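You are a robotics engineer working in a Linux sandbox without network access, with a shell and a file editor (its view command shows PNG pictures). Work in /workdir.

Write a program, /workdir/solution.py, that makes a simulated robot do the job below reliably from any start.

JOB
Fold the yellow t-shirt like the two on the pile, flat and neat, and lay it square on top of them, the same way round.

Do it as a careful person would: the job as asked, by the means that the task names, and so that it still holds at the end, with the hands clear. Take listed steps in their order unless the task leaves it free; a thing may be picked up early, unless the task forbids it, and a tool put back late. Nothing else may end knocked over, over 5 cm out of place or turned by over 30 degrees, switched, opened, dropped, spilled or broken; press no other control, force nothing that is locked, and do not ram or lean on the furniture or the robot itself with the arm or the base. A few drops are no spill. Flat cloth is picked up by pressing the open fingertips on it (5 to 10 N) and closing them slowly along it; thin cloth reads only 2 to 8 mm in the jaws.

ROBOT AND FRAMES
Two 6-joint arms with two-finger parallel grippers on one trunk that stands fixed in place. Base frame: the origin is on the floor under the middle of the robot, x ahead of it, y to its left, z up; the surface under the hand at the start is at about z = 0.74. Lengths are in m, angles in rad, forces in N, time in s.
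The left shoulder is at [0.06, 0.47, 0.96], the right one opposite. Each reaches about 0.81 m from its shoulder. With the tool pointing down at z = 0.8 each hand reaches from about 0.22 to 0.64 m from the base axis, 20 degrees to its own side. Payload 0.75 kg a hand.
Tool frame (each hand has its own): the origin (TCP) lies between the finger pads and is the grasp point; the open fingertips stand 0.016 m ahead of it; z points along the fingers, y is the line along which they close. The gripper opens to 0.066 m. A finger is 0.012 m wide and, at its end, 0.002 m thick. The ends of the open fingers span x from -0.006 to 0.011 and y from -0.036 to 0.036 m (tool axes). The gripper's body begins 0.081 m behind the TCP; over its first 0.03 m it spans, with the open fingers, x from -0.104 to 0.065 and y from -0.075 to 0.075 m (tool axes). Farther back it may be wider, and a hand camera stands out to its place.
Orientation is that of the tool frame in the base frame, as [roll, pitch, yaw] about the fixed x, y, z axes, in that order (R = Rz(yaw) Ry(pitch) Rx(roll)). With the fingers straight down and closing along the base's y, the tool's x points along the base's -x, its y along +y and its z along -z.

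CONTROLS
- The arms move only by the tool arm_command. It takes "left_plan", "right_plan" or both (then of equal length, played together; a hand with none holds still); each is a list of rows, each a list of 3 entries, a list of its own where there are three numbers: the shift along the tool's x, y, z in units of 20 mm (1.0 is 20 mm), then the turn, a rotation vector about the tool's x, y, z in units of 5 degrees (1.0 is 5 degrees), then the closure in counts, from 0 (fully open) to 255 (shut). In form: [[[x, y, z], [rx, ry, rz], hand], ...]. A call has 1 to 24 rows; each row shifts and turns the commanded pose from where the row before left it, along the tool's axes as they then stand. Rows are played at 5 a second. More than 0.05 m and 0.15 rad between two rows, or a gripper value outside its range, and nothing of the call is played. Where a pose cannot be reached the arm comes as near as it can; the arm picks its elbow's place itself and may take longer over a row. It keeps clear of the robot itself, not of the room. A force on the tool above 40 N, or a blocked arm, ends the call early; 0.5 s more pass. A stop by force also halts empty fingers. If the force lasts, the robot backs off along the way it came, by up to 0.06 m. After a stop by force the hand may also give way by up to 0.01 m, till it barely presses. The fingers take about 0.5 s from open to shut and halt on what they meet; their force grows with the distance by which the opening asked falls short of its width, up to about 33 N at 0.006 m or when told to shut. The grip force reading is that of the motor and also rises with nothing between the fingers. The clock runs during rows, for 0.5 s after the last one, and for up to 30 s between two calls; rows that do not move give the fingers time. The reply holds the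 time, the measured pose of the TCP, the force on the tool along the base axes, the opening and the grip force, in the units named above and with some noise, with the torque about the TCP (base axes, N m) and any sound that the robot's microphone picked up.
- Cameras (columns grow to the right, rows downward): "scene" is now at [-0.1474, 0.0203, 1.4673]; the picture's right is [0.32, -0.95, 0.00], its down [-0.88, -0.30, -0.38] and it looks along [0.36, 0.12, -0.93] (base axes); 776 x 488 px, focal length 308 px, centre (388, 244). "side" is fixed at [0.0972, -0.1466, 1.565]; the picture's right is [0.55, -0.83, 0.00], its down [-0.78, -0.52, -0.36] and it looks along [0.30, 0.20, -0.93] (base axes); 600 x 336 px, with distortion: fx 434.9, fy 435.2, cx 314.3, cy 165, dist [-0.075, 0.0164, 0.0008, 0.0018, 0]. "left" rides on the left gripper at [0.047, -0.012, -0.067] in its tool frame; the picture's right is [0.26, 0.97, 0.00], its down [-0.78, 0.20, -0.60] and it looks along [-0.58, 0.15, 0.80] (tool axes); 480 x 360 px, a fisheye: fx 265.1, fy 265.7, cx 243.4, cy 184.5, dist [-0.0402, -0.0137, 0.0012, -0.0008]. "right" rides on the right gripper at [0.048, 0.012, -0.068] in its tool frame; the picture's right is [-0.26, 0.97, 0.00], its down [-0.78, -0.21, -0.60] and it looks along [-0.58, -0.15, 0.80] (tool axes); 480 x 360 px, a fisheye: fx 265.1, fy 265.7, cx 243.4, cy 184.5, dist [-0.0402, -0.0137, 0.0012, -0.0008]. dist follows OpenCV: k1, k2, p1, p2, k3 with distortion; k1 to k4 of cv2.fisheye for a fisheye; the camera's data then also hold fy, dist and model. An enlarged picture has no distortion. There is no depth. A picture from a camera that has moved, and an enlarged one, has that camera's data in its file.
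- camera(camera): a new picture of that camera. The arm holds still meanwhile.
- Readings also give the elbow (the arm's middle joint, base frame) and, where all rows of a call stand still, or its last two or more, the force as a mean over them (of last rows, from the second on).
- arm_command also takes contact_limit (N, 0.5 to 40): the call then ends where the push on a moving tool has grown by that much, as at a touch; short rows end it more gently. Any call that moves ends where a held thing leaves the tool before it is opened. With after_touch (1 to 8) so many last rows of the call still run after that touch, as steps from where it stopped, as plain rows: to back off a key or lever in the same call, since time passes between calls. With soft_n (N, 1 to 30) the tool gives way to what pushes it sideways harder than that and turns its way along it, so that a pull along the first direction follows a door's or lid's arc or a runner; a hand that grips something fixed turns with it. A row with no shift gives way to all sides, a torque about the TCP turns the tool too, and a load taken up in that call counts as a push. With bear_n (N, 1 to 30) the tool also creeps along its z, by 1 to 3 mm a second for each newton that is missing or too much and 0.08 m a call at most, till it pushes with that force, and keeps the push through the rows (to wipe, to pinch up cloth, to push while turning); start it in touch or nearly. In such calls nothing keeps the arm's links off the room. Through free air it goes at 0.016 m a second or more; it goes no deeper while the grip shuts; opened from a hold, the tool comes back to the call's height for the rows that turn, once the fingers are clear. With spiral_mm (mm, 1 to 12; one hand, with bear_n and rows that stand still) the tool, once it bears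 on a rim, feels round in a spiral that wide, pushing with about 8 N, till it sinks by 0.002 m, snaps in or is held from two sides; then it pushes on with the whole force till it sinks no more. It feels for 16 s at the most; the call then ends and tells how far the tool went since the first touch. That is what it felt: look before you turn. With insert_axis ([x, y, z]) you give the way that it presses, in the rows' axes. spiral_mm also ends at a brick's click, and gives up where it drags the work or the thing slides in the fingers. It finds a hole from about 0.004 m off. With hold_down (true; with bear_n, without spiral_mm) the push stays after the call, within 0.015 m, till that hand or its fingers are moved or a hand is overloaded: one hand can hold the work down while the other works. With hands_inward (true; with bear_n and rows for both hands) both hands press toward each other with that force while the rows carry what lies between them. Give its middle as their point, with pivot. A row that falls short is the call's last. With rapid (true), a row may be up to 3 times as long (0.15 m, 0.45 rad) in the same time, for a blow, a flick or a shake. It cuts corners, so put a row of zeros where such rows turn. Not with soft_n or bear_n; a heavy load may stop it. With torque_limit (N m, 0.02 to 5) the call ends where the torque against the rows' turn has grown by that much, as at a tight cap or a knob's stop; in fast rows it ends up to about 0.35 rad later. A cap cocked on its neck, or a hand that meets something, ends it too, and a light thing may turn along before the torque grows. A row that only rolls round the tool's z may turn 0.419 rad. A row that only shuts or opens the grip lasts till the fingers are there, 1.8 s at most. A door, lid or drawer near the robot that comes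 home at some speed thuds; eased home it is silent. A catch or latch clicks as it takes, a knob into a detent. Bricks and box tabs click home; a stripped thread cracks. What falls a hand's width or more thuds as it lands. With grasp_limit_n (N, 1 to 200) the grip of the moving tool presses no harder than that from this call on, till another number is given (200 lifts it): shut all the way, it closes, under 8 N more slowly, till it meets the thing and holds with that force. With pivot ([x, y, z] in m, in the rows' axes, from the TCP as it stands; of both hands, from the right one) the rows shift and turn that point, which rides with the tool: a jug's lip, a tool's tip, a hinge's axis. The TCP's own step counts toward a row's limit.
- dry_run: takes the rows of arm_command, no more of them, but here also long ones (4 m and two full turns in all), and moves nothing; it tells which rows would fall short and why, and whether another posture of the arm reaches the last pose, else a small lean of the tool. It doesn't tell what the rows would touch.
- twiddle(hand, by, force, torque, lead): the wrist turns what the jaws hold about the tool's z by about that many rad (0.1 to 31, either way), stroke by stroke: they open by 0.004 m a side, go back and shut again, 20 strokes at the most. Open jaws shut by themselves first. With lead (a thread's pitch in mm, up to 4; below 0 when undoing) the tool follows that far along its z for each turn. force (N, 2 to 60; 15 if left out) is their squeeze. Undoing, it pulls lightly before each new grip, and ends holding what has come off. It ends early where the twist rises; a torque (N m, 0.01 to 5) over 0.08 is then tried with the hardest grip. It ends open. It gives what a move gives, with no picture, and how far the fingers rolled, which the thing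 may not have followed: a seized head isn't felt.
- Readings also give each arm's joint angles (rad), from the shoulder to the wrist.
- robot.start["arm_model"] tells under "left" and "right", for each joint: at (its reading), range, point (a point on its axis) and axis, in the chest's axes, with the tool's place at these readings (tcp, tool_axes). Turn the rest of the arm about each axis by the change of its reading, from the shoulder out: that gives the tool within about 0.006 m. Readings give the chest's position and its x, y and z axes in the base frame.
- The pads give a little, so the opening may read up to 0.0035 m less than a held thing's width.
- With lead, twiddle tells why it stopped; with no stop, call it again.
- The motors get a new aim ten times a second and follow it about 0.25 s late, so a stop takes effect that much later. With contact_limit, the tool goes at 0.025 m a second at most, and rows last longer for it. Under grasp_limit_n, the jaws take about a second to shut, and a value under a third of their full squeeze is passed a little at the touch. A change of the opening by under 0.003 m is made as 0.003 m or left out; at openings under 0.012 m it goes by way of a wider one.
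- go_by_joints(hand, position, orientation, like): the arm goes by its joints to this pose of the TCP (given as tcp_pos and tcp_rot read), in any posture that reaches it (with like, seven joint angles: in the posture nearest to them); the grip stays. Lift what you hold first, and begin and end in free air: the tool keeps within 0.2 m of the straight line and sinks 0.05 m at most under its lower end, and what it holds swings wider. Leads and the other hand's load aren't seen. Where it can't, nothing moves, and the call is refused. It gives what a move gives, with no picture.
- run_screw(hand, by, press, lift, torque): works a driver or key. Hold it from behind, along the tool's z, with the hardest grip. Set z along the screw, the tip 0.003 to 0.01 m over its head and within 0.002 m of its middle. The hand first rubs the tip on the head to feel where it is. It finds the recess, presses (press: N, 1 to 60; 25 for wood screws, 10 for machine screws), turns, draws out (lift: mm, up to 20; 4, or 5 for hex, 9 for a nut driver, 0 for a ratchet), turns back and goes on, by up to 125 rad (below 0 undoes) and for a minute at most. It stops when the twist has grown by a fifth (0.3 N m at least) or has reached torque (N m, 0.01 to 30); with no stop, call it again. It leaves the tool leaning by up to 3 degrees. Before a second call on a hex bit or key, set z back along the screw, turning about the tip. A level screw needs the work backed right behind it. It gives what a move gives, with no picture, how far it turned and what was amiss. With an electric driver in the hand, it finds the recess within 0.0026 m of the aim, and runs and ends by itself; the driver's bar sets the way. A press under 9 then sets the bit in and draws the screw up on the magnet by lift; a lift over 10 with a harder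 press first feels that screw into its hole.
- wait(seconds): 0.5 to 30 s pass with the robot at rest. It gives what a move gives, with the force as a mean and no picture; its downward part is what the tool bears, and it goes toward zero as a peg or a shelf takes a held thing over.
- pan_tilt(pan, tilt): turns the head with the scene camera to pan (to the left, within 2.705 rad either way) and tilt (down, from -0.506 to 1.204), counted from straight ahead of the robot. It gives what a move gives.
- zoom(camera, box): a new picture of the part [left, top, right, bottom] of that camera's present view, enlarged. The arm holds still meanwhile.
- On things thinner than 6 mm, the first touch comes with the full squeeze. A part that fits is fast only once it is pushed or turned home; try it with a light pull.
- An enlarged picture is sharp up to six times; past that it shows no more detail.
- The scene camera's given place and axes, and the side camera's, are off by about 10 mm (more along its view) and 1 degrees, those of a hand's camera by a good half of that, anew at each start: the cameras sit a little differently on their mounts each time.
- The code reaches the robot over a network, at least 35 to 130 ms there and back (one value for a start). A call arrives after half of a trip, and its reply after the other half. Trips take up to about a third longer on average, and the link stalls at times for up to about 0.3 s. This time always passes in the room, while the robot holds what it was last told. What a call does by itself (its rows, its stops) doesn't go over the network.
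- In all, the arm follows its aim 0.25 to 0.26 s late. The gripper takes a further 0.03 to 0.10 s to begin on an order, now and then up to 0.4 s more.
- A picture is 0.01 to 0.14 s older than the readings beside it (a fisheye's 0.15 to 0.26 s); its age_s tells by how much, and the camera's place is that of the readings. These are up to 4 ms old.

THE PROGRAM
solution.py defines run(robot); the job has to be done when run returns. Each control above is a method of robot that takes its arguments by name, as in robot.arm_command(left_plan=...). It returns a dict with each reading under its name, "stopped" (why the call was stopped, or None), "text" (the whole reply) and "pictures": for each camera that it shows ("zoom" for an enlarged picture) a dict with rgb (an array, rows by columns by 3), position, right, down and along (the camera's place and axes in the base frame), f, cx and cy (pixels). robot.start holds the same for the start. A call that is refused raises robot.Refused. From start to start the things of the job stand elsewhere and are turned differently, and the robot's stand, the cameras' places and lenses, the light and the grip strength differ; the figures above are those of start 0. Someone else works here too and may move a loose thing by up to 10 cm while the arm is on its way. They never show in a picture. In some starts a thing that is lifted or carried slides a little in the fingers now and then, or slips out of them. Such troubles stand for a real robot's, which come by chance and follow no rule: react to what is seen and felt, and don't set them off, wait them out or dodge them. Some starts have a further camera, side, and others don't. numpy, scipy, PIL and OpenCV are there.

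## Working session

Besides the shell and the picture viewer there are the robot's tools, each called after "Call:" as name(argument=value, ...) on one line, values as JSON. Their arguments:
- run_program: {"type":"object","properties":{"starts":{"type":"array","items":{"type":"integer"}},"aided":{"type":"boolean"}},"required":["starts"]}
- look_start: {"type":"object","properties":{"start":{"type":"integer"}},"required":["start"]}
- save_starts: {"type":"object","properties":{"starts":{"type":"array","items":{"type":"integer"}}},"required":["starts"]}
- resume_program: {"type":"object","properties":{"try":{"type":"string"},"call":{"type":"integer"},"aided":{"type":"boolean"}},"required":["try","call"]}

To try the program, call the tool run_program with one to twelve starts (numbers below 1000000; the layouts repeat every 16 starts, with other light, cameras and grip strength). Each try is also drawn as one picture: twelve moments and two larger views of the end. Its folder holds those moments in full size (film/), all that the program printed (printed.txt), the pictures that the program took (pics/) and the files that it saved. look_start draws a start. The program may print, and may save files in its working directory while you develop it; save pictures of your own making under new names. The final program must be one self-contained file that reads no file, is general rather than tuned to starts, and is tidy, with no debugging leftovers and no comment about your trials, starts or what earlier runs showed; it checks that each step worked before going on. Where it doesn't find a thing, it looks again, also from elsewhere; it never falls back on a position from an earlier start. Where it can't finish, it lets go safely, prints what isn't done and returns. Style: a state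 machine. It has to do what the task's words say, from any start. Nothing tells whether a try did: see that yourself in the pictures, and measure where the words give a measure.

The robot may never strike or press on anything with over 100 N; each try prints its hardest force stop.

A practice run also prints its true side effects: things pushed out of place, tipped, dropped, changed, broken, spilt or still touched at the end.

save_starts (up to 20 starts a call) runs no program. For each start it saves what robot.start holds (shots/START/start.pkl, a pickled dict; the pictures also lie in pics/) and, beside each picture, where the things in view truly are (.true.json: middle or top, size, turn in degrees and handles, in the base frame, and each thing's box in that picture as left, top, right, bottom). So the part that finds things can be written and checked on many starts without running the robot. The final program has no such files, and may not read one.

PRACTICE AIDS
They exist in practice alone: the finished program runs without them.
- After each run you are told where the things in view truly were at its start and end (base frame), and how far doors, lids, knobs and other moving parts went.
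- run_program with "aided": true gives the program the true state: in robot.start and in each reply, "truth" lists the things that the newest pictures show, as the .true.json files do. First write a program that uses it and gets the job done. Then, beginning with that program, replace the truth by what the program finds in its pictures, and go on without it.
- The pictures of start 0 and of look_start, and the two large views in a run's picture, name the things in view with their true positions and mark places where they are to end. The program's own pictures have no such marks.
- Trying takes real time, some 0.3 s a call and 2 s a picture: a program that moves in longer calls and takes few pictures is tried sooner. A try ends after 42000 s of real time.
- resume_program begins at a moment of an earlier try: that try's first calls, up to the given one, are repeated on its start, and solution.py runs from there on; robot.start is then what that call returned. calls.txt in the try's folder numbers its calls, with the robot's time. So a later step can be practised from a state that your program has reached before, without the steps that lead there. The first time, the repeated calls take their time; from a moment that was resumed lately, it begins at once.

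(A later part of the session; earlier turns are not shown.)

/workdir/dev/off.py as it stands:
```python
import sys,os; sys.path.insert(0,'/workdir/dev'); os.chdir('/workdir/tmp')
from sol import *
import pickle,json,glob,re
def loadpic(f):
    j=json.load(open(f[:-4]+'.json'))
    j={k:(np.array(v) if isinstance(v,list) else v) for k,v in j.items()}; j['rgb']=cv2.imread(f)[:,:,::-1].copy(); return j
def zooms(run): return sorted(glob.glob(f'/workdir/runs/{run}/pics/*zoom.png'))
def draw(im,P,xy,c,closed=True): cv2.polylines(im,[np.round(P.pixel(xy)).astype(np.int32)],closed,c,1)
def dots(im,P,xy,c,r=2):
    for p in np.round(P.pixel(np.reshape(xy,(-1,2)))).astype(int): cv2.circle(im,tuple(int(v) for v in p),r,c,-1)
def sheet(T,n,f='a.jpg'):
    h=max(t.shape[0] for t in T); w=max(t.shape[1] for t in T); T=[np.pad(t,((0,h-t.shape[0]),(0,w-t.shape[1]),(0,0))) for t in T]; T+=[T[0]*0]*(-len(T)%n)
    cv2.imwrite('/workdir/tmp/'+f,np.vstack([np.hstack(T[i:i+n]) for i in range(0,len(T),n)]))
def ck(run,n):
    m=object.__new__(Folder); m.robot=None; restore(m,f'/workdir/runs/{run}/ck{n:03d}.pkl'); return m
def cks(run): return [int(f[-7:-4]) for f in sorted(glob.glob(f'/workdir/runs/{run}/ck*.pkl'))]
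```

```bash
cd /workdir; sed -n 270,520p dev/src/f_machine.py; cat tmp/t2.py
```

```text
        self.spot = opening_spot(self.table, self.pile, SLEEVE_SPAN)
        log("   spot", self.spot.origin, self.spot.v)  #D
        self.span = np.clip(self.arms.span(), 0.24, SLEEVE_SPAN)
        self.lift(0.13)
        self.carry([(-0.25, 0.3), (-0.25, 0.34)])
        while self.span < SLEEVE_SPAN and self.arms.span() > self.span - 0.02:
            self.span = min(self.span + 0.03, SLEEVE_SPAN)
            self.carry([(-0.25, 0.34)])
        keep(self.zoom_on(self.spot.world([0, -0.25]), 0.25, 0.25).rgb, "hang"); log("   span", self.arms.span(), self.span)  #D
        self.check_hold()
        if self.arms.span() < self.span - 0.02:
            self.span = self.arms.span() - 0.04
        return self.lay_open if self.span > SLEEVE_SPAN - 0.07 else self.recover

    def lay_open(self):
        """Lays the hanging shirt on its back, its collar away from the robot."""
        self.carry(LAY_OPEN)
        self.let_go({"left": self.spot.u, "right": -self.spot.u})
        return self.assess

    def hang_by_hem(self):
        """Hangs the shirt from the corners of its hem, so that its top unfolds, and lays it down again."""
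        frame = self.frame
        self.pinch(self.for_both([edge_grip(frame.world([side * HEM_GRIP, LENGTH]), frame.v, 0.022) for side in SIDES]))
        self.spot, self.span = hem_spot(self.table, self.pile), self.arms.span() + 0.004
        log("   spot", self.spot.origin, self.spot.v, self.span)  #D
        self.lift(0.1)
        self.carry([(0.2, 0.3), (0.12, 0.42)])
        keep(self.zoom_on(self.spot.world([0, 0.15]), 0.25, 0.25).rgb, "hang")  #D
        self.check_hold()
        self.carry([(-0.02, 0.41), (-0.02, 0.38), (0.035, 0.33), (LENGTH - 0.05, 0.04), (LENGTH - 0.02, 0.015)])
        self.let_go({hand: self.spot.v for hand in HANDS})
        return self.assess

    # ------------------------------------------------------------ states: folding the sides under

    def crease_grips(self, side, collar_hand, hem_hand):
        grips = {}
        for hand, frame, end, station, crease, depth in (
                (collar_hand, self.collar, -1, 0.06, CREASE, 0.028),
                (hem_hand, self.frame, 1, LENGTH - 0.04, CREASE + HEM_FLARE, 0.022)):
            u = side * np.clip(self.shirt.side_edge(frame, side, station, station)[0] - 0.014, 0.055, crease)
            place = frame.world([u, self.shirt.end_edge(frame, end, u) - end * depth])
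            grips[hand] = crease_grip(place, -side * frame.u, -end * frame.v)
        return grips

    def hang_by_crease(self):
        """Takes the shirt at both ends of the line along which one side is to be folded under."""
        options = []
        for side, hands in itertools.product(self.crease_sides, (HANDS, HANDS[::-1])):
            grips = self.crease_grips(side, *hands)
            postures = choose_postures(grips, self.pile)
            if postures and (grips["left"].meet - grips["right"].meet)[1] > -0.1:
                spot, cost = strip_spot(self.table, self.pile, side, *hands)
                log("   option", side, hands[0], f"{cost_of(postures.values()):.2f} {cost:.2f}", spot.origin, spot.v)  #D
                if spot.v @ self.frame.v > 0:
                    options.append((cost_of(postures.values()) + 10 * cost, side, grips, spot))
        if not options:
            raise StepFailed("the shirt lies out of reach")
        _, self.side, grips, self.spot = min(options, key=lambda option: option[0])
        self.pinch(grips)
        turn = Rotation.from_rotvec(UP * wrap(angle_of(self.spot.v) - angle_of(self.frame.v)))
        self.rots = {hand: turn * self.arms.aim[hand].rot for hand in grips}
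        return self.stretch_crease

    def stretch_crease(self):
        """Lets the shirt hang from the crease and draws that taut."""
        self.lookout, self.span = self.assess, CREASE_SPAN
        self.lift(0.08)
        self.along_crease([(0.04, 0.2), TUCK[0]])
        while self.arms.span() > self.span - 0.014 and self.span < LENGTH - 0.02:
            self.span += 0.014
            self.along_crease(TUCK[:1])
        log("   span", self.arms.span(), "asked", self.span)  #D
        return self.tuck_sides

    def excess_widths(self):
        """By how much the strip is too wide at each of the hands that hold its crease."""
        centre = self.spot.world([0.0, LENGTH / 2])
        plan = Plan(self.zoom_on(centre, 0.22), centre, 0.26, 0.002, 0.006)
        tips = self.spot.local([self.arms.measured(hand).tip for hand in self.rots])
        fold = far_fold(plan, self.spot, -self.side, tips[:, 1])
        keep(plan.rgb, "held"); log("   held", tips[:, 0], fold, fold is None or self.side * (tips[:, 0] - fold))  #D
        return np.zeros(2) if fold is None else self.side * (tips[:, 0] - fold) - HELD_WIDTHS

    def tuck_sides(self):
        """Lays the far side down, the body over it and the held side under the body, till the width is right."""
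        less = np.array([0.0, -HEM_FLARE])
        for tries_left in (2, 1, 0):
            self.along_crease([(u, height - less) for u, height in TUCK[1:TUCK_TURN]]
                              + [(u - less, height) for u, height in TUCK[TUCK_TURN:]], 0.18)
            excess = self.excess_widths()
            if np.abs(excess).max() < 0.013 or not tries_left:
                break
            less = np.clip(less + 0.7 * excess, -0.03, 0.025)
            self.along_crease([(0.0, 0.17), TUCK[0], TUCK[0]])
        self.lookout, self.tucks = self.check_strip, self.tucks + 1
        self.let_go({hand: unit(end * self.spot.v + 1.5 * self.side * self.spot.u) for hand, end in zip(self.rots, (-1, 1))})
        return self.check_strip

    def check_strip(self):
        """Measures the strip; a crooked one is tucked anew."""
        self.see_pile(self.look(0.008))
        box = Box(self.shirt.outline, self.spot.v)
        self.frame = Frame(box.frame.world([0.0, box.frame.local(box.outline)[:, 1].min()]), box.frame.v)
        collar = self.shirt.collar(self.frame)
        edges = np.array([self.shirt.side_edge(self.frame, side, 0.06, LENGTH - 0.04) for side in SIDES])
        log("   strip", box.size, self.frame.origin, self.frame.v, "ends", *[f"{self.shirt.end_edge(self.frame, e, 0.0):.3f}" for e in (-1, 1)])  #D
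        for edge in edges: log("   edge", (1000 * edge[::3]).round())  #D
        log("   strip collar", collar.score, self.frame.local(collar.frame.origin), "print", self.frame.local(self.shirt.print_centre))  #D
        if box.size[1] < LENGTH - 0.05 or box.size[0] > 2 * HALF_WIDTH - 0.05 or not self.shirt.shows_print:
            self.lookout = self.assess
            return self.assess
        if (edges.max() > STRIP_LIMITS[1] or edges.min() < STRIP_LIMITS[0]) and self.tucks < MOST_TUCKS:
            self.collar, self.crease_sides = self.frame, (self.side,)
            return self.hang_by_crease
        return self.fetch_pile if fetching_shift(self.table, self.pile).any() else self.take_strip

    # ------------------------------------------------------------ states: stacking

    def fetch_pile(self):
        """Slides the pile to where both hands reach over it."""
        if self.pushes >= MOST_PUSHES:
            self.undone = "the pile could not be brought within reach, so the shirt is not on it"
            return self.finish
        self.home = self.home or self.pile.frame
        self.push_pile(Frame(self.pile.frame.origin + fetching_shift(self.table, self.pile), self.pile.frame.v))
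        return self.check_strip

    def take_strip(self):
        """Takes the strip by both sides at half its length."""
        frame, grips = self.frame, {}
        for hand, side in sides_for(frame.v).items():
            edge = self.shirt.side_edge(frame, side, HALF_LENGTH - 0.01, HALF_LENGTH + 0.01).mean()
            grips[hand] = fold_grip(frame.world([side * (edge - 0.023), HALF_LENGTH]), frame.v, -side * frame.u)
        self.pinch(grips)
        self.span = np.linalg.norm(grips["left"].meet - grips["right"].meet) + 0.012
        return self.lay_on_pile

    def lay_on_pile(self):
        """Lifts the strip, so that it hangs folded in half, and lays it on the pile, collar first."""
        self.lookout = self.assess
        self.lift(0.27)
        keep(self.zoom_on(self.frame.world([0, .2]), 0.14, 0.17).rgb, "packet")  #D
        seen = self.pile_in(self.zoom_on_table())
        if seen and np.abs(seen.size - self.pile.size).max() < 0.01 and seen.frame.v @ self.pile.frame.v > 0.8:
            log("   pile again", seen.frame.origin - self.pile.frame.origin)  #D
            if np.linalg.norm(seen.frame.origin - self.pile.frame.origin) > 0.015:
                self.pile = seen
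        pile = self.pile.frame
        turn = Rotation.from_rotvec(UP * wrap(angle_of(pile.v) - angle_of(self.frame.v)))
        laying = {hand: [Waypoint(at(pile.world([side * self.span / 2, v]), PILE_HEIGHT + height), turn * self.arms.aim[hand].rot)
                         for v, height in STACK] for hand, side in sides_for(pile.v).items()}
        self.arms.move({hand: route[:1] for hand, route in laying.items()})
        keep(self.zoom_on(pile.origin, 0.16, 0.15).rgb, "over")  #D
        self.check_hold()
        try:
            self.arms.move({hand: route[1:] for hand, route in laying.items()}, 0.15)
        except StepFailed:
            if min(map(self.arms.height, HANDS)) > PILE_HEIGHT + 0.07:
                raise
        keep(self.zoom_on(pile.origin, 0.15, 0.06).rgb, "laid")  #D
        self.lookout = self.check_pile
        self.let_go({hand: side * pile.u for hand, side in sides_for(pile.v).items()}, sweep=0.045, opening=0.03)
        return self.check_pile

    def check_pile(self):
        """Measures the folded shirt against the pile."""
        packet, pile = self.see_packet(), self.pile
        edges_off = np.abs(pile.frame.local(packet.corners()) - pile.frame.local(pile.corners())).max()
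        sticking_out = -depth_in(packet.corners(), packet.outline).min()
        log("   result size", packet.size - pile.size, "off", pile.frame.local(packet.frame.origin), "turn", np.degrees(wrap(angle_of(packet.frame.v) - angle_of(pile.frame.v))).round(), f"edges {edges_off:.3f} out {sticking_out:.3f}")  #D
        log_packet(self)  #D
        self.stacked, self.undone = True, None
        if max(edges_off, np.abs(packet.size - pile.size).max()) > SIZE_TOLERANCE:
            self.undone = "the folded shirt does not lie square on the pile"
        if sticking_out > STICKING_TOLERANCE or not self.shirt.shows_print:
            self.undone = "the shirt on the pile is not folded neatly"
        return self.finish

    def finish(self):
        """Takes the hands away, once the pile stands where it stood."""
        self.lookout = self.finish
        if self.home:
            self.pushes = 0
            return self.return_pile
        self.park()
        return None

    def return_pile(self):
        """Slides the pile back, and again while it is seen beside its place."""
        home, self.home = self.home, None
        self.push_pile(home)
        if self.stacked:
            self.pile.frame = self.see_packet().frame
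        else:
            self.see_pile(self.look())
        across, along = np.abs(self.pile.frame.local(home.origin))
        log("   home", self.pile.frame.local(home.origin), np.degrees(wrap(angle_of(home.v) - angle_of(self.pile.frame.v))))  #D
        if across > max(0.025, along) and self.pushes < MOST_PUSHES:
            self.home = home
            return self.return_pile
        if np.hypot(across, along) > 0.05:
            self.undone = self.undone or "the pile is not back in its place"
        return self.finish

    # ------------------------------------------------------------ states: when a step has failed

    def recover(self):
        """Lays down slack what hangs from the hands, drawn out over the table, and lets go."""
        hanging = [hand for hand in HANDS if self.arms.holds(hand) and self.arms.height(hand) > 0.1]
        if hanging and self.pile:
            self.spot = opening_spot(self.table, self.pile, SLEEVE_SPAN)
            if len(hanging) == 2:
                self.span = self.arms.span() - 0.04
            else:
                self.park([hand for hand in HANDS if hand not in hanging])
                self.span = -0.15
                self.carry([(-0.1, 0.36)], hanging)
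                self.span = SLEEVE_SPAN
            self.carry([(-0.27, 0.32), (-0.22, 0.2), (-0.06, 0.025)][-1 if len(hanging) == 1 else 0:], hanging)
        return self.release

    def release(self):
        """Opens both hands where they are, and looks again unless too much has failed."""
        self.arms.move({hand: [Waypoint(None, None, 0.032), Waypoint(self.arms.aim[hand].tip + 0.03 * UP)] for hand in HANDS})
        if self.failures >= MOST_FAILURES:
            return self.finish
        return self.lookout if self.table is not None else self.survey

    def run(self):
        state = self.survey
        state = getattr(self, 'first', state)  #D
        while state and self.failures < MOST_FAILURES + 3:
            try:
                checkpoint(self, state)  #D
                state = state()
            except (StepFailed, self.robot.Refused) as failure:
                log("   FAILED", failure)  #D
                print(f"{state.__name__} failed: {failure}")
                self.failures += 1
                if isinstance(failure, NotFound):
                    self.table = None
                state = self.release if state == self.recover else self.recover
        print(f"Not done: {self.undone}." if self.undone else "The shirt lies folded on the pile.")


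def run(robot):
    Folder(robot).run()
import sys; sys.path.insert(0,'/workdir/dev')
from off import *
def forearm(hand,tip,rot):
    w=tip+rot.apply(WRIST); s=SHOULDER[hand]; d=w-s; L=np.linalg.norm(d); e=d/L
    a=(UPPER_ARM**2-FOREARM**2+L*L)/(2*L); n=unit(UP-e*e[2]); el=s+a*e+np.sqrt(max(UPPER_ARM**2-a*a,0))*n
    return w+np.linspace(0,1,16)[:,None]*(el-w)
for d in sorted(glob.glob('/workdir/runs/02[056]_*')):
    L=open(d+'/log.txt').read().splitlines()
    for i,l in enumerate(L):
        if l.startswith('   pinch') and any('hang_by_crease' in x for x in L[i-4:i]):
            v=[np.array(x.split(),float) for x in re.findall(r'\[([^\]]*)\]',l)]; P={}
            for h,k in zip(HANDS,(0,4)):
                z,y=unit(v[k+2]),unit(v[k+3]); P[h]=(at(v[k+1],0),Rotation.from_matrix(np.column_stack([np.cross(y,z),y,z])))
            g=[np.linalg.norm(forearm(a,*P[a])[:,None]-hand_points(*P[b]),axis=-1).min() for a,b in (HANDS,HANDS[::-1])]
            print(d[-11:],np.round(g,3),f"gap {hands_gap(*P.values()):.3f}",np.round(v[0]-v[4],3),'FAIL' if 'meet the other' in L[i+2] else '')
```

```bash
cd /workdir; cut -c1-260 runs/026_start71/log.txt | sed -n 1,200p | grep -v "^  \. " | head -120; python3 tmp/t2.py
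```

```text
STATE survey call=0 t=0.0 real=0
   camera 4 [ 0.006  0.003 -0.012 -0.011  0.004  0.014  0.005  0.002 -0.006 -0.002] cost 4.8 worst 1.8 mm
STATE assess call=8 t=8.5 real=31
   piles [('folded b', [0.415, -0.45, 0.77], -96.0), ('folded r', [0.42, -0.445, 0.75], -99.0)]
   truth look [[0.31, -0.211, 0.742], [0.388, -0.259, 0.755], [0.463, -0.259, 0.752], [0.348, -0.083, 0.741]] [0.507, -0.198, 0.755] open 0.24 top 0.8 corners [[0.341, -0.072], [0.309, -0.268], [0.464, -0.27], [0.502, -0.173]]
   pile ends [30.746 34.495 36.629 32.879] [0.748 0.814 1.65  0.788]
   pile ends [28.29  33.406 38.92  33.805] [0.758 0.816 1.681 0.745]
   hem 0.44 area 0.031 print False frame [0.323 0.104] [ 0.098 -0.995]
   upper 0.33
STATE open_heap call=12 t=11.8 real=46
   pinch left meet [ 0.339 -0.093] place [ 0.334 -0.095] cost 0.07 fingers [ 0.124 -0.268 -0.955] y [ 0.908  0.419 -0.   ] right meet [ 0.466 -0.266] place [ 0.472 -0.267] cost 0.36 fingers [ 0.034  0.294 -0.955] y [-0.993  0.115  0.   ]
   TEXT ['time_s: 19.0', 'stops so far: 1, the hardest at 50 N', 'stopped in row 5 (right hand): the force on the tool passed its limit at 50 N (the readings are from after the stop); the commanded pose is now the measured one']
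   TEXT ['time_s: 21.2', 'stops so far: 2, the hardest at 50 N', 'stopped in row 8 (right hand): the force on the tool passed its limit at 40 N (the readings are from after the stop); the commanded pose is now the measured one']
STATE spread call=20 t=23.6 real=313
   spot [ 0.53 -0.03] [1. 0.]
   span 0.38994432638918036 0.39
STATE lay_open call=28 t=31.0 real=509
STATE assess call=30 t=36.3 real=635
   piles [('folded b', [0.415, -0.45, 0.77], -96.0), ('folded r', [0.42, -0.445, 0.75], -99.0)]
   truth look [[0.357, 0.159, 0.742], [0.331, -0.136, 0.744], [0.539, -0.234, 0.749], [0.511, 0.174, 0.743]] [0.641, -0.022, 0.742] open 0.76 top 0.771 corners [[0.331, -0.136], [0.536, -0.246], [0.532, 0.18], [0.357, 0.159]]
   pile ends [31.307 34.783 36.705 33.229] [0.716 0.813 1.701 0.77 ]
   pile ends [28.697 33.455 38.722 33.964] [0.752 0.819 1.684 0.745]
   hem 0.96 area 0.092 print True frame [ 0.715 -0.025] [-0.998  0.069]
   collar 0.0096 at [0.006 0.073] [-0.998  0.069]
STATE hang_by_crease call=34 t=39.1 real=646
   option 1 right 0.82 0.24 [ 0.64 -0.01] [-0.94   0.342]
   option -1 left 1.19 0.00 [0.65 0.08] [-1.  0.]
   pinch left meet [0.585 0.053] place [0.584 0.047] cost 0.49 fingers [ 0.554 -0.109 -0.825] y [0.193 0.981 0.   ] right meet [0.358 0.083] place [0.359 0.077] cost 0.70 fingers [ 0.555  0.101 -0.825] y [-0.18   0.984 -0.   ]
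   TEXT ['time_s: 43.1', 'right hand out of reach, approached as far as the arm can: row 13 (row 13: the arm would meet the other arm; short by 0.01 m and 0.017 rad)', 'stops so far: 2, the hardest at 50 N']
   FAILED a hand fell short of its way
STATE recover call=35 t=43.1 real=657
STATE release call=35 t=43.1 real=657
   TEXT ['time_s: 44.4', 'right hand out of reach, approached as far as the arm can: row 2 (row 2: the arm would meet the other arm; short by 0.012 m and 0.0 rad)', 'stops so far: 2, the hardest at 50 N']
   FAILED a hand fell short of its way
STATE recover call=36 t=44.4 real=661
STATE release call=36 t=44.4 real=661
STATE assess call=37 t=45.4 real=663
   piles [('folded b', [0.415, -0.45, 0.77], -96.0), ('folded r', [0.42, -0.445, 0.75], -99.0)]
   truth look [[0.357, 0.159, 0.742], [0.331, -0.136, 0.744], [0.539, -0.234, 0.749], [0.511, 0.174, 0.743]] [0.641, -0.022, 0.742] open 0.76 top 0.771 corners [[0.331, -0.136], [0.536, -0.246], [0.532, 0.18], [0.357, 0.159]]
   pile ends [31.048 34.667 36.705 33.085] [0.731 0.822 1.681 0.766]
   pile ends [28.704 33.412 38.757 34.049] [0.736 0.811 1.694 0.759]
   hem 0.96 area 0.092 print True frame [ 0.715 -0.024] [-0.998  0.068]
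   collar 0.0095 at [0.006 0.074] [-0.998  0.068]
STATE hang_by_crease call=41 t=48.8 real=679
   option 1 right 0.82 0.24 [ 0.64 -0.01] [-0.94   0.342]
   option -1 left 1.16 0.00 [0.65 0.08] [-1.  0.]
   pinch left meet [0.584 0.053] place [0.583 0.047] cost 0.46 fingers [ 0.554 -0.109 -0.825] y [0.192 0.981 0.   ] right meet [0.358 0.083] place [0.359 0.077] cost 0.70 fingers [ 0.555  0.102 -0.825] y [-0.181  0.984  0.   ]
   TEXT ['time_s: 52.9', 'left hand out of reach, approached as far as the arm can: row 13 (row 13: the arm would meet the other arm; short by 0.022 m and 0.017 rad)', 'right hand out of reach, approached as far as the arm can: row 13 (row 13: the arm would me
   FAILED a hand fell short of its way
STATE recover call=42 t=52.9 real=690
STATE release call=42 t=52.9 real=690
STATE assess call=43 t=54.1 real=693
   piles [('folded b', [0.415, -0.45, 0.77], -96.0), ('folded r', [0.42, -0.445, 0.75], -99.0)]
   truth look [[0.357, 0.159, 0.742], [0.331, -0.136, 0.744], [0.539, -0.234, 0.749], [0.511, 0.174, 0.743]] [0.641, -0.022, 0.742] open 0.76 top 0.771 corners [[0.331, -0.136], [0.536, -0.246], [0.532, 0.18], [0.357, 0.159]]
   pile ends [31.307 34.783 36.705 33.229] [0.717 0.813 1.7   0.77 ]
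   pile ends [28.704 33.408 38.628 33.924] [0.747 0.8   1.696 0.757]
   hem 0.96 area 0.092 print True frame [ 0.715 -0.025] [-0.998  0.069]
   collar 0.0095 at [0.005 0.073] [-0.998  0.069]
STATE hang_by_crease call=47 t=57.4 real=705
   option 1 right 0.82 0.24 [ 0.64 -0.01] [-0.94   0.342]
   option -1 left 1.10 0.00 [0.65 0.08] [-1.  0.]
   pinch left meet [0.583 0.055] place [0.582 0.049] cost 0.40 fingers [ 0.554 -0.109 -0.825] y [0.193 0.981 0.   ] right meet [0.358 0.083] place [0.359 0.077] cost 0.70 fingers [ 0.555  0.102 -0.825] y [-0.18   0.984  0.   ]
   TEXT ['time_s: 61.7', 'right hand out of reach, approached as far as the arm can: row 13 (row 13: the arm would meet the other arm; short by 0.011 m and 0.017 rad)', 'stops so far: 2, the hardest at 50 N']
   FAILED a hand fell short of its way
STATE recover call=48 t=61.7 real=716
STATE release call=48 t=61.7 real=716
   TEXT ['time_s: 62.9', 'right hand out of reach, approached as far as the arm can: row 2 (row 2: the arm would meet the other arm; short by 0.013 m and 0.0 rad)', 'stops so far: 2, the hardest at 50 N']
   FAILED a hand fell short of its way
STATE recover call=49 t=62.9 real=719
STATE release call=49 t=62.9 real=719
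STATE assess call=50 t=63.9 real=721
   piles [('folded b', [0.415, -0.45, 0.77], -96.0), ('folded r', [0.42, -0.445, 0.75], -99.0)]
   truth look [[0.357, 0.159, 0.742], [0.331, -0.136, 0.744], [0.539, -0.234, 0.749], [0.511, 0.174, 0.743]] [0.641, -0.022, 0.742] open 0.76 top 0.771 corners [[0.331, -0.136], [0.536, -0.246], [0.532, 0.18], [0.357, 0.159]]
   pile ends [31.307 34.783 36.705 33.229] [0.731 0.813 1.669 0.787]
   pile ends [28.702 33.41  38.626 33.917] [0.754 0.8   1.692 0.754]
   hem 0.96 area 0.092 print True frame [ 0.715 -0.024] [-0.998  0.068]
   collar 0.0095 at [0.005 0.074] [-0.998  0.068]
STATE hang_by_crease call=54 t=67.2 real=731
   option 1 right 0.82 0.24 [ 0.64 -0.01] [-0.94   0.342]
   option -1 left 1.24 0.00 [0.65 0.08] [-1.  0.]
   pinch left meet [0.583 0.055] place [0.582 0.049] cost 0.40 fingers [ 0.554 -0.108 -0.825] y [0.192 0.981 0.   ] right meet [0.358 0.083] place [0.36  0.077] cost 0.84 fingers [ 0.634  0.117 -0.765] y [-0.181  0.983  0.   ]
   RETRY ['left', 'right']
   TEXT ['time_s: 77.2', 'left hand out of reach, approached as far as the arm can: row 1 (row 1: the arm would meet the other arm; short by 0.006 m and 0.0 rad)', 'stops so far: 2, the hardest at 50 N']
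   FAILED a hand fell short of its way
STATE recover call=62 t=77.2 real=817
STATE release call=62 t=77.2 real=817
   TEXT ['time_s: 78.4', 'right hand out of reach, approached as far as the arm can: row 2 (row 2: the arm would meet the other arm; short by 0.012 m and 0.0 rad)', 'stops so far: 2, the hardest at 50 N']
   FAILED a hand fell short of its way
STATE recover call=63 t=78.4 real=821
STATE release call=63 t=78.4 real=821
STATE assess call=64 t=79.3 real=824
   TEXT ['time_s: 80.1', 'right hand out of reach, approached as far as the arm can: row 1 (row 1: the arm would meet the other arm; short by 0.022 m and 0.0 rad)', 'stops so far: 2, the hardest at 50 N']
   FAILED a hand fell short of its way
STATE recover call=65 t=80.1 real=827
STATE release call=65 t=80.1 real=827
STATE finish call=66 t=81.1 real=830
020_start20 [0.056 0.186] gap 0.017 [0.223 0.005] 
020_start47 [0.076 0.194] gap 0.026 [0.184 0.01 ] 
020_start49 [0.07  0.193] gap 0.026 [ 0.233 -0.016] 
020_start50 [0.102 0.241] gap 0.079 [ 0.241 -0.018] 
020_start53 [0.058 0.179] gap 0.012 [ 0.221 -0.009] 
020_start54 [0.06 0.18] gap 0.016 [ 0.225 -0.003] 
020_start56 [0.104 0.246] gap 0.085 [ 0.265 -0.017] 
020_start57 [0.065 0.191] gap 0.024 [0.216 0.   ] 
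020_start59 [0.065 0.19 ] gap 0.023 [ 0.198 -0.013] 
020_start60 [0.058 0.181] gap 0.016 [ 0.224 -0.027] 
025_start20 [0.06  0.185] gap 0.013 [ 0.231 -0.005] 
025_start20 [0.101 0.222] gap 0.058 [0.32  0.007] 
025_start30 [0.062 0.191] gap 0.025 [ 0.216 -0.006] 
025_start45 [0.059 0.184] gap 0.013 [ 0.245 -0.016] 
025_start49 [0.055 0.192] gap 0.022 [ 0.255 -0.045] 
025_start55 [0.061 0.192] gap 0.023 [ 0.245 -0.017] 
025_start60 [0.057 0.186] gap 0.018 [ 0.222 -0.04 ] 
025_start60 [0.057 0.189] gap 0.022 [ 0.209 -0.05 ] 
026_start60 [0.059 0.192] gap 0.022 [ 0.244 -0.01 ] 
026_start64 [0.069 0.182] gap 0.012 [ 0.26  -0.004] 
026_start66 [0.109 0.238] gap 0.071 [0.232 0.018] 
026_start67 [0.071 0.187] gap 0.020 [0.209 0.001] 
026_start69 [0.064 0.183] gap 0.012 [ 0.246 -0.004] 
026_start70 [0.066 0.181] gap 0.015 [0.238 0.02 ] 
026_start71 [0.048 0.182] gap 0.015 [ 0.227 -0.03 ] FAIL
026_start71 [0.047 0.181] gap 0.014 [ 0.226 -0.03 ] FAIL
026_start71 [0.047 0.18 ] gap 0.012 [ 0.225 -0.028] FAIL
026_start71 [0.061 0.194] gap 0.027 [ 0.225 -0.028] 
026_start72 [0.076 0.214] gap 0.050 [ 0.243 -0.012] 
026_start73 [0.061 0.191] gap 0.022 [0.228 0.005] 
026_start75 [0.059 0.179] gap 0.013 [0.204 0.002] 
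026_start79 [0.068 0.18 ] gap 0.014 [0.204 0.022] 
```

```bash
cd /workdir; cat dev/shape.py; python3 dev/shape.py 025 020 2>&1 | tail -30; grep -h "STATE" runs/025_start45/log.txt
```

```text
"""shape.py RUN... : packet outlines in the pile's frame"""
from off import *
T=[]
for r in sys.argv[1:]:
  for d in sorted(glob.glob(f'/workdir/runs/{r}' if '_' in r else f'/workdir/runs/{r}_*')):
    run=d.split('/')[-1]; L=open(d+'/log.txt').read()
    n=re.findall(r'STATE finish call=(\d+)',L); s=re.findall(r'  strip \[([\d.]+)',L)
    if not n or 'STATE check_pile' not in L: continue
    try: m=ck(run,int(n[0]))
    except Exception as e: print(run,e); continue
    o=true_outline(m.shirt.plan,m.shirt.outline,.026); p=m.pile.frame.local(o)*1000
    lo,hi=p.min(0),p.max(0); R=cv2.minAreaRect(p.astype(np.float32)); A=cv2.contourArea(p.astype(np.float32))
    E=[np.array([np.max(sd*p[np.abs(p[:,1]-v)<5,0],initial=0) for v in range(-70,71,10)]) for sd in (-1,1)]
    print(run[:3],run[9:],'strip',s[-1] if s else '',f'u {lo[0]:.0f} {hi[0]:.0f} v {lo[1]:.0f} {hi[1]:.0f} size {hi[0]-lo[0]:.0f}x{hi[1]-lo[1]:.0f} minrect {min(R[1]):.0f}x{max(R[1]):.0f} fill {A/R[1][0]/R[1][1]:.2f} median w {np.median(E[0]+E[1]):.0f} fold w {(E[0]+E[1])[-2]:.0f} out {E[0].max()-np.median(E[0]):.0f} {E[1].max()-np.median(E[1]):.0f}')
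    g=np.stack(np.meshgrid(np.arange(-150,150),np.arange(-150,150)),-1)/1000; W=m.pile.frame.world(g)
    im=np.ascontiguousarray(m.shirt.plan.view.sample(np.dstack([W,np.full((300,300),TABLE_Z+.055)]))[:,:,::-1])
    cv2.rectangle(im,(60,50),(240,249),(0,0,255),1); cv2.rectangle(im,(35,25),(265,274),(255,255,255),1); cv2.putText(im,run.replace('start',''),(3,13),0,.45,(255,0,0),1); T.append(im)
sheet(T,6)
025 20 strip 0.144 u -105 77 v -94 97 size 182x191 minrect 182x190 fill 0.83 median w 174 fold w 156 out 3 6
025 30 strip 0.147 u -87 87 v -105 87 size 174x192 minrect 174x193 fill 0.85 median w 158 fold w 154 out 10 4
025 45 strip 0.146 u -98 104 v -103 108 size 203x211 minrect 203x206 fill 0.82 median w 188 fold w 165 out 8 10
025 49 strip 0.146 u -77 106 v -98 90 size 183x187 minrect 180x188 fill 0.83 median w 160 fold w 148 out 2 18
025 55 strip 0.153 u -126 100 v -115 93 size 226x208 minrect 212x219 fill 0.80 median w 214 fold w 193 out 12 4
STATE survey call=0 t=0.0 real=0
STATE assess call=8 t=7.8 real=26
STATE open_heap call=12 t=10.8 real=38
STATE spread call=16 t=17.9 real=304
STATE lay_open call=24 t=25.0 real=445
STATE assess call=26 t=30.1 real=526
STATE hang_by_crease call=30 t=33.1 real=542
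STATE stretch_crease call=34 t=40.9 real=634
STATE tuck_sides call=39 t=46.6 real=752
STATE check_strip call=42 t=52.5 real=849
STATE take_strip call=46 t=56.1 real=858
STATE lay_on_pile call=50 t=63.4 real=948
STATE check_pile call=59 t=72.9 real=1156
STATE finish call=62 t=76.6 real=1166
```

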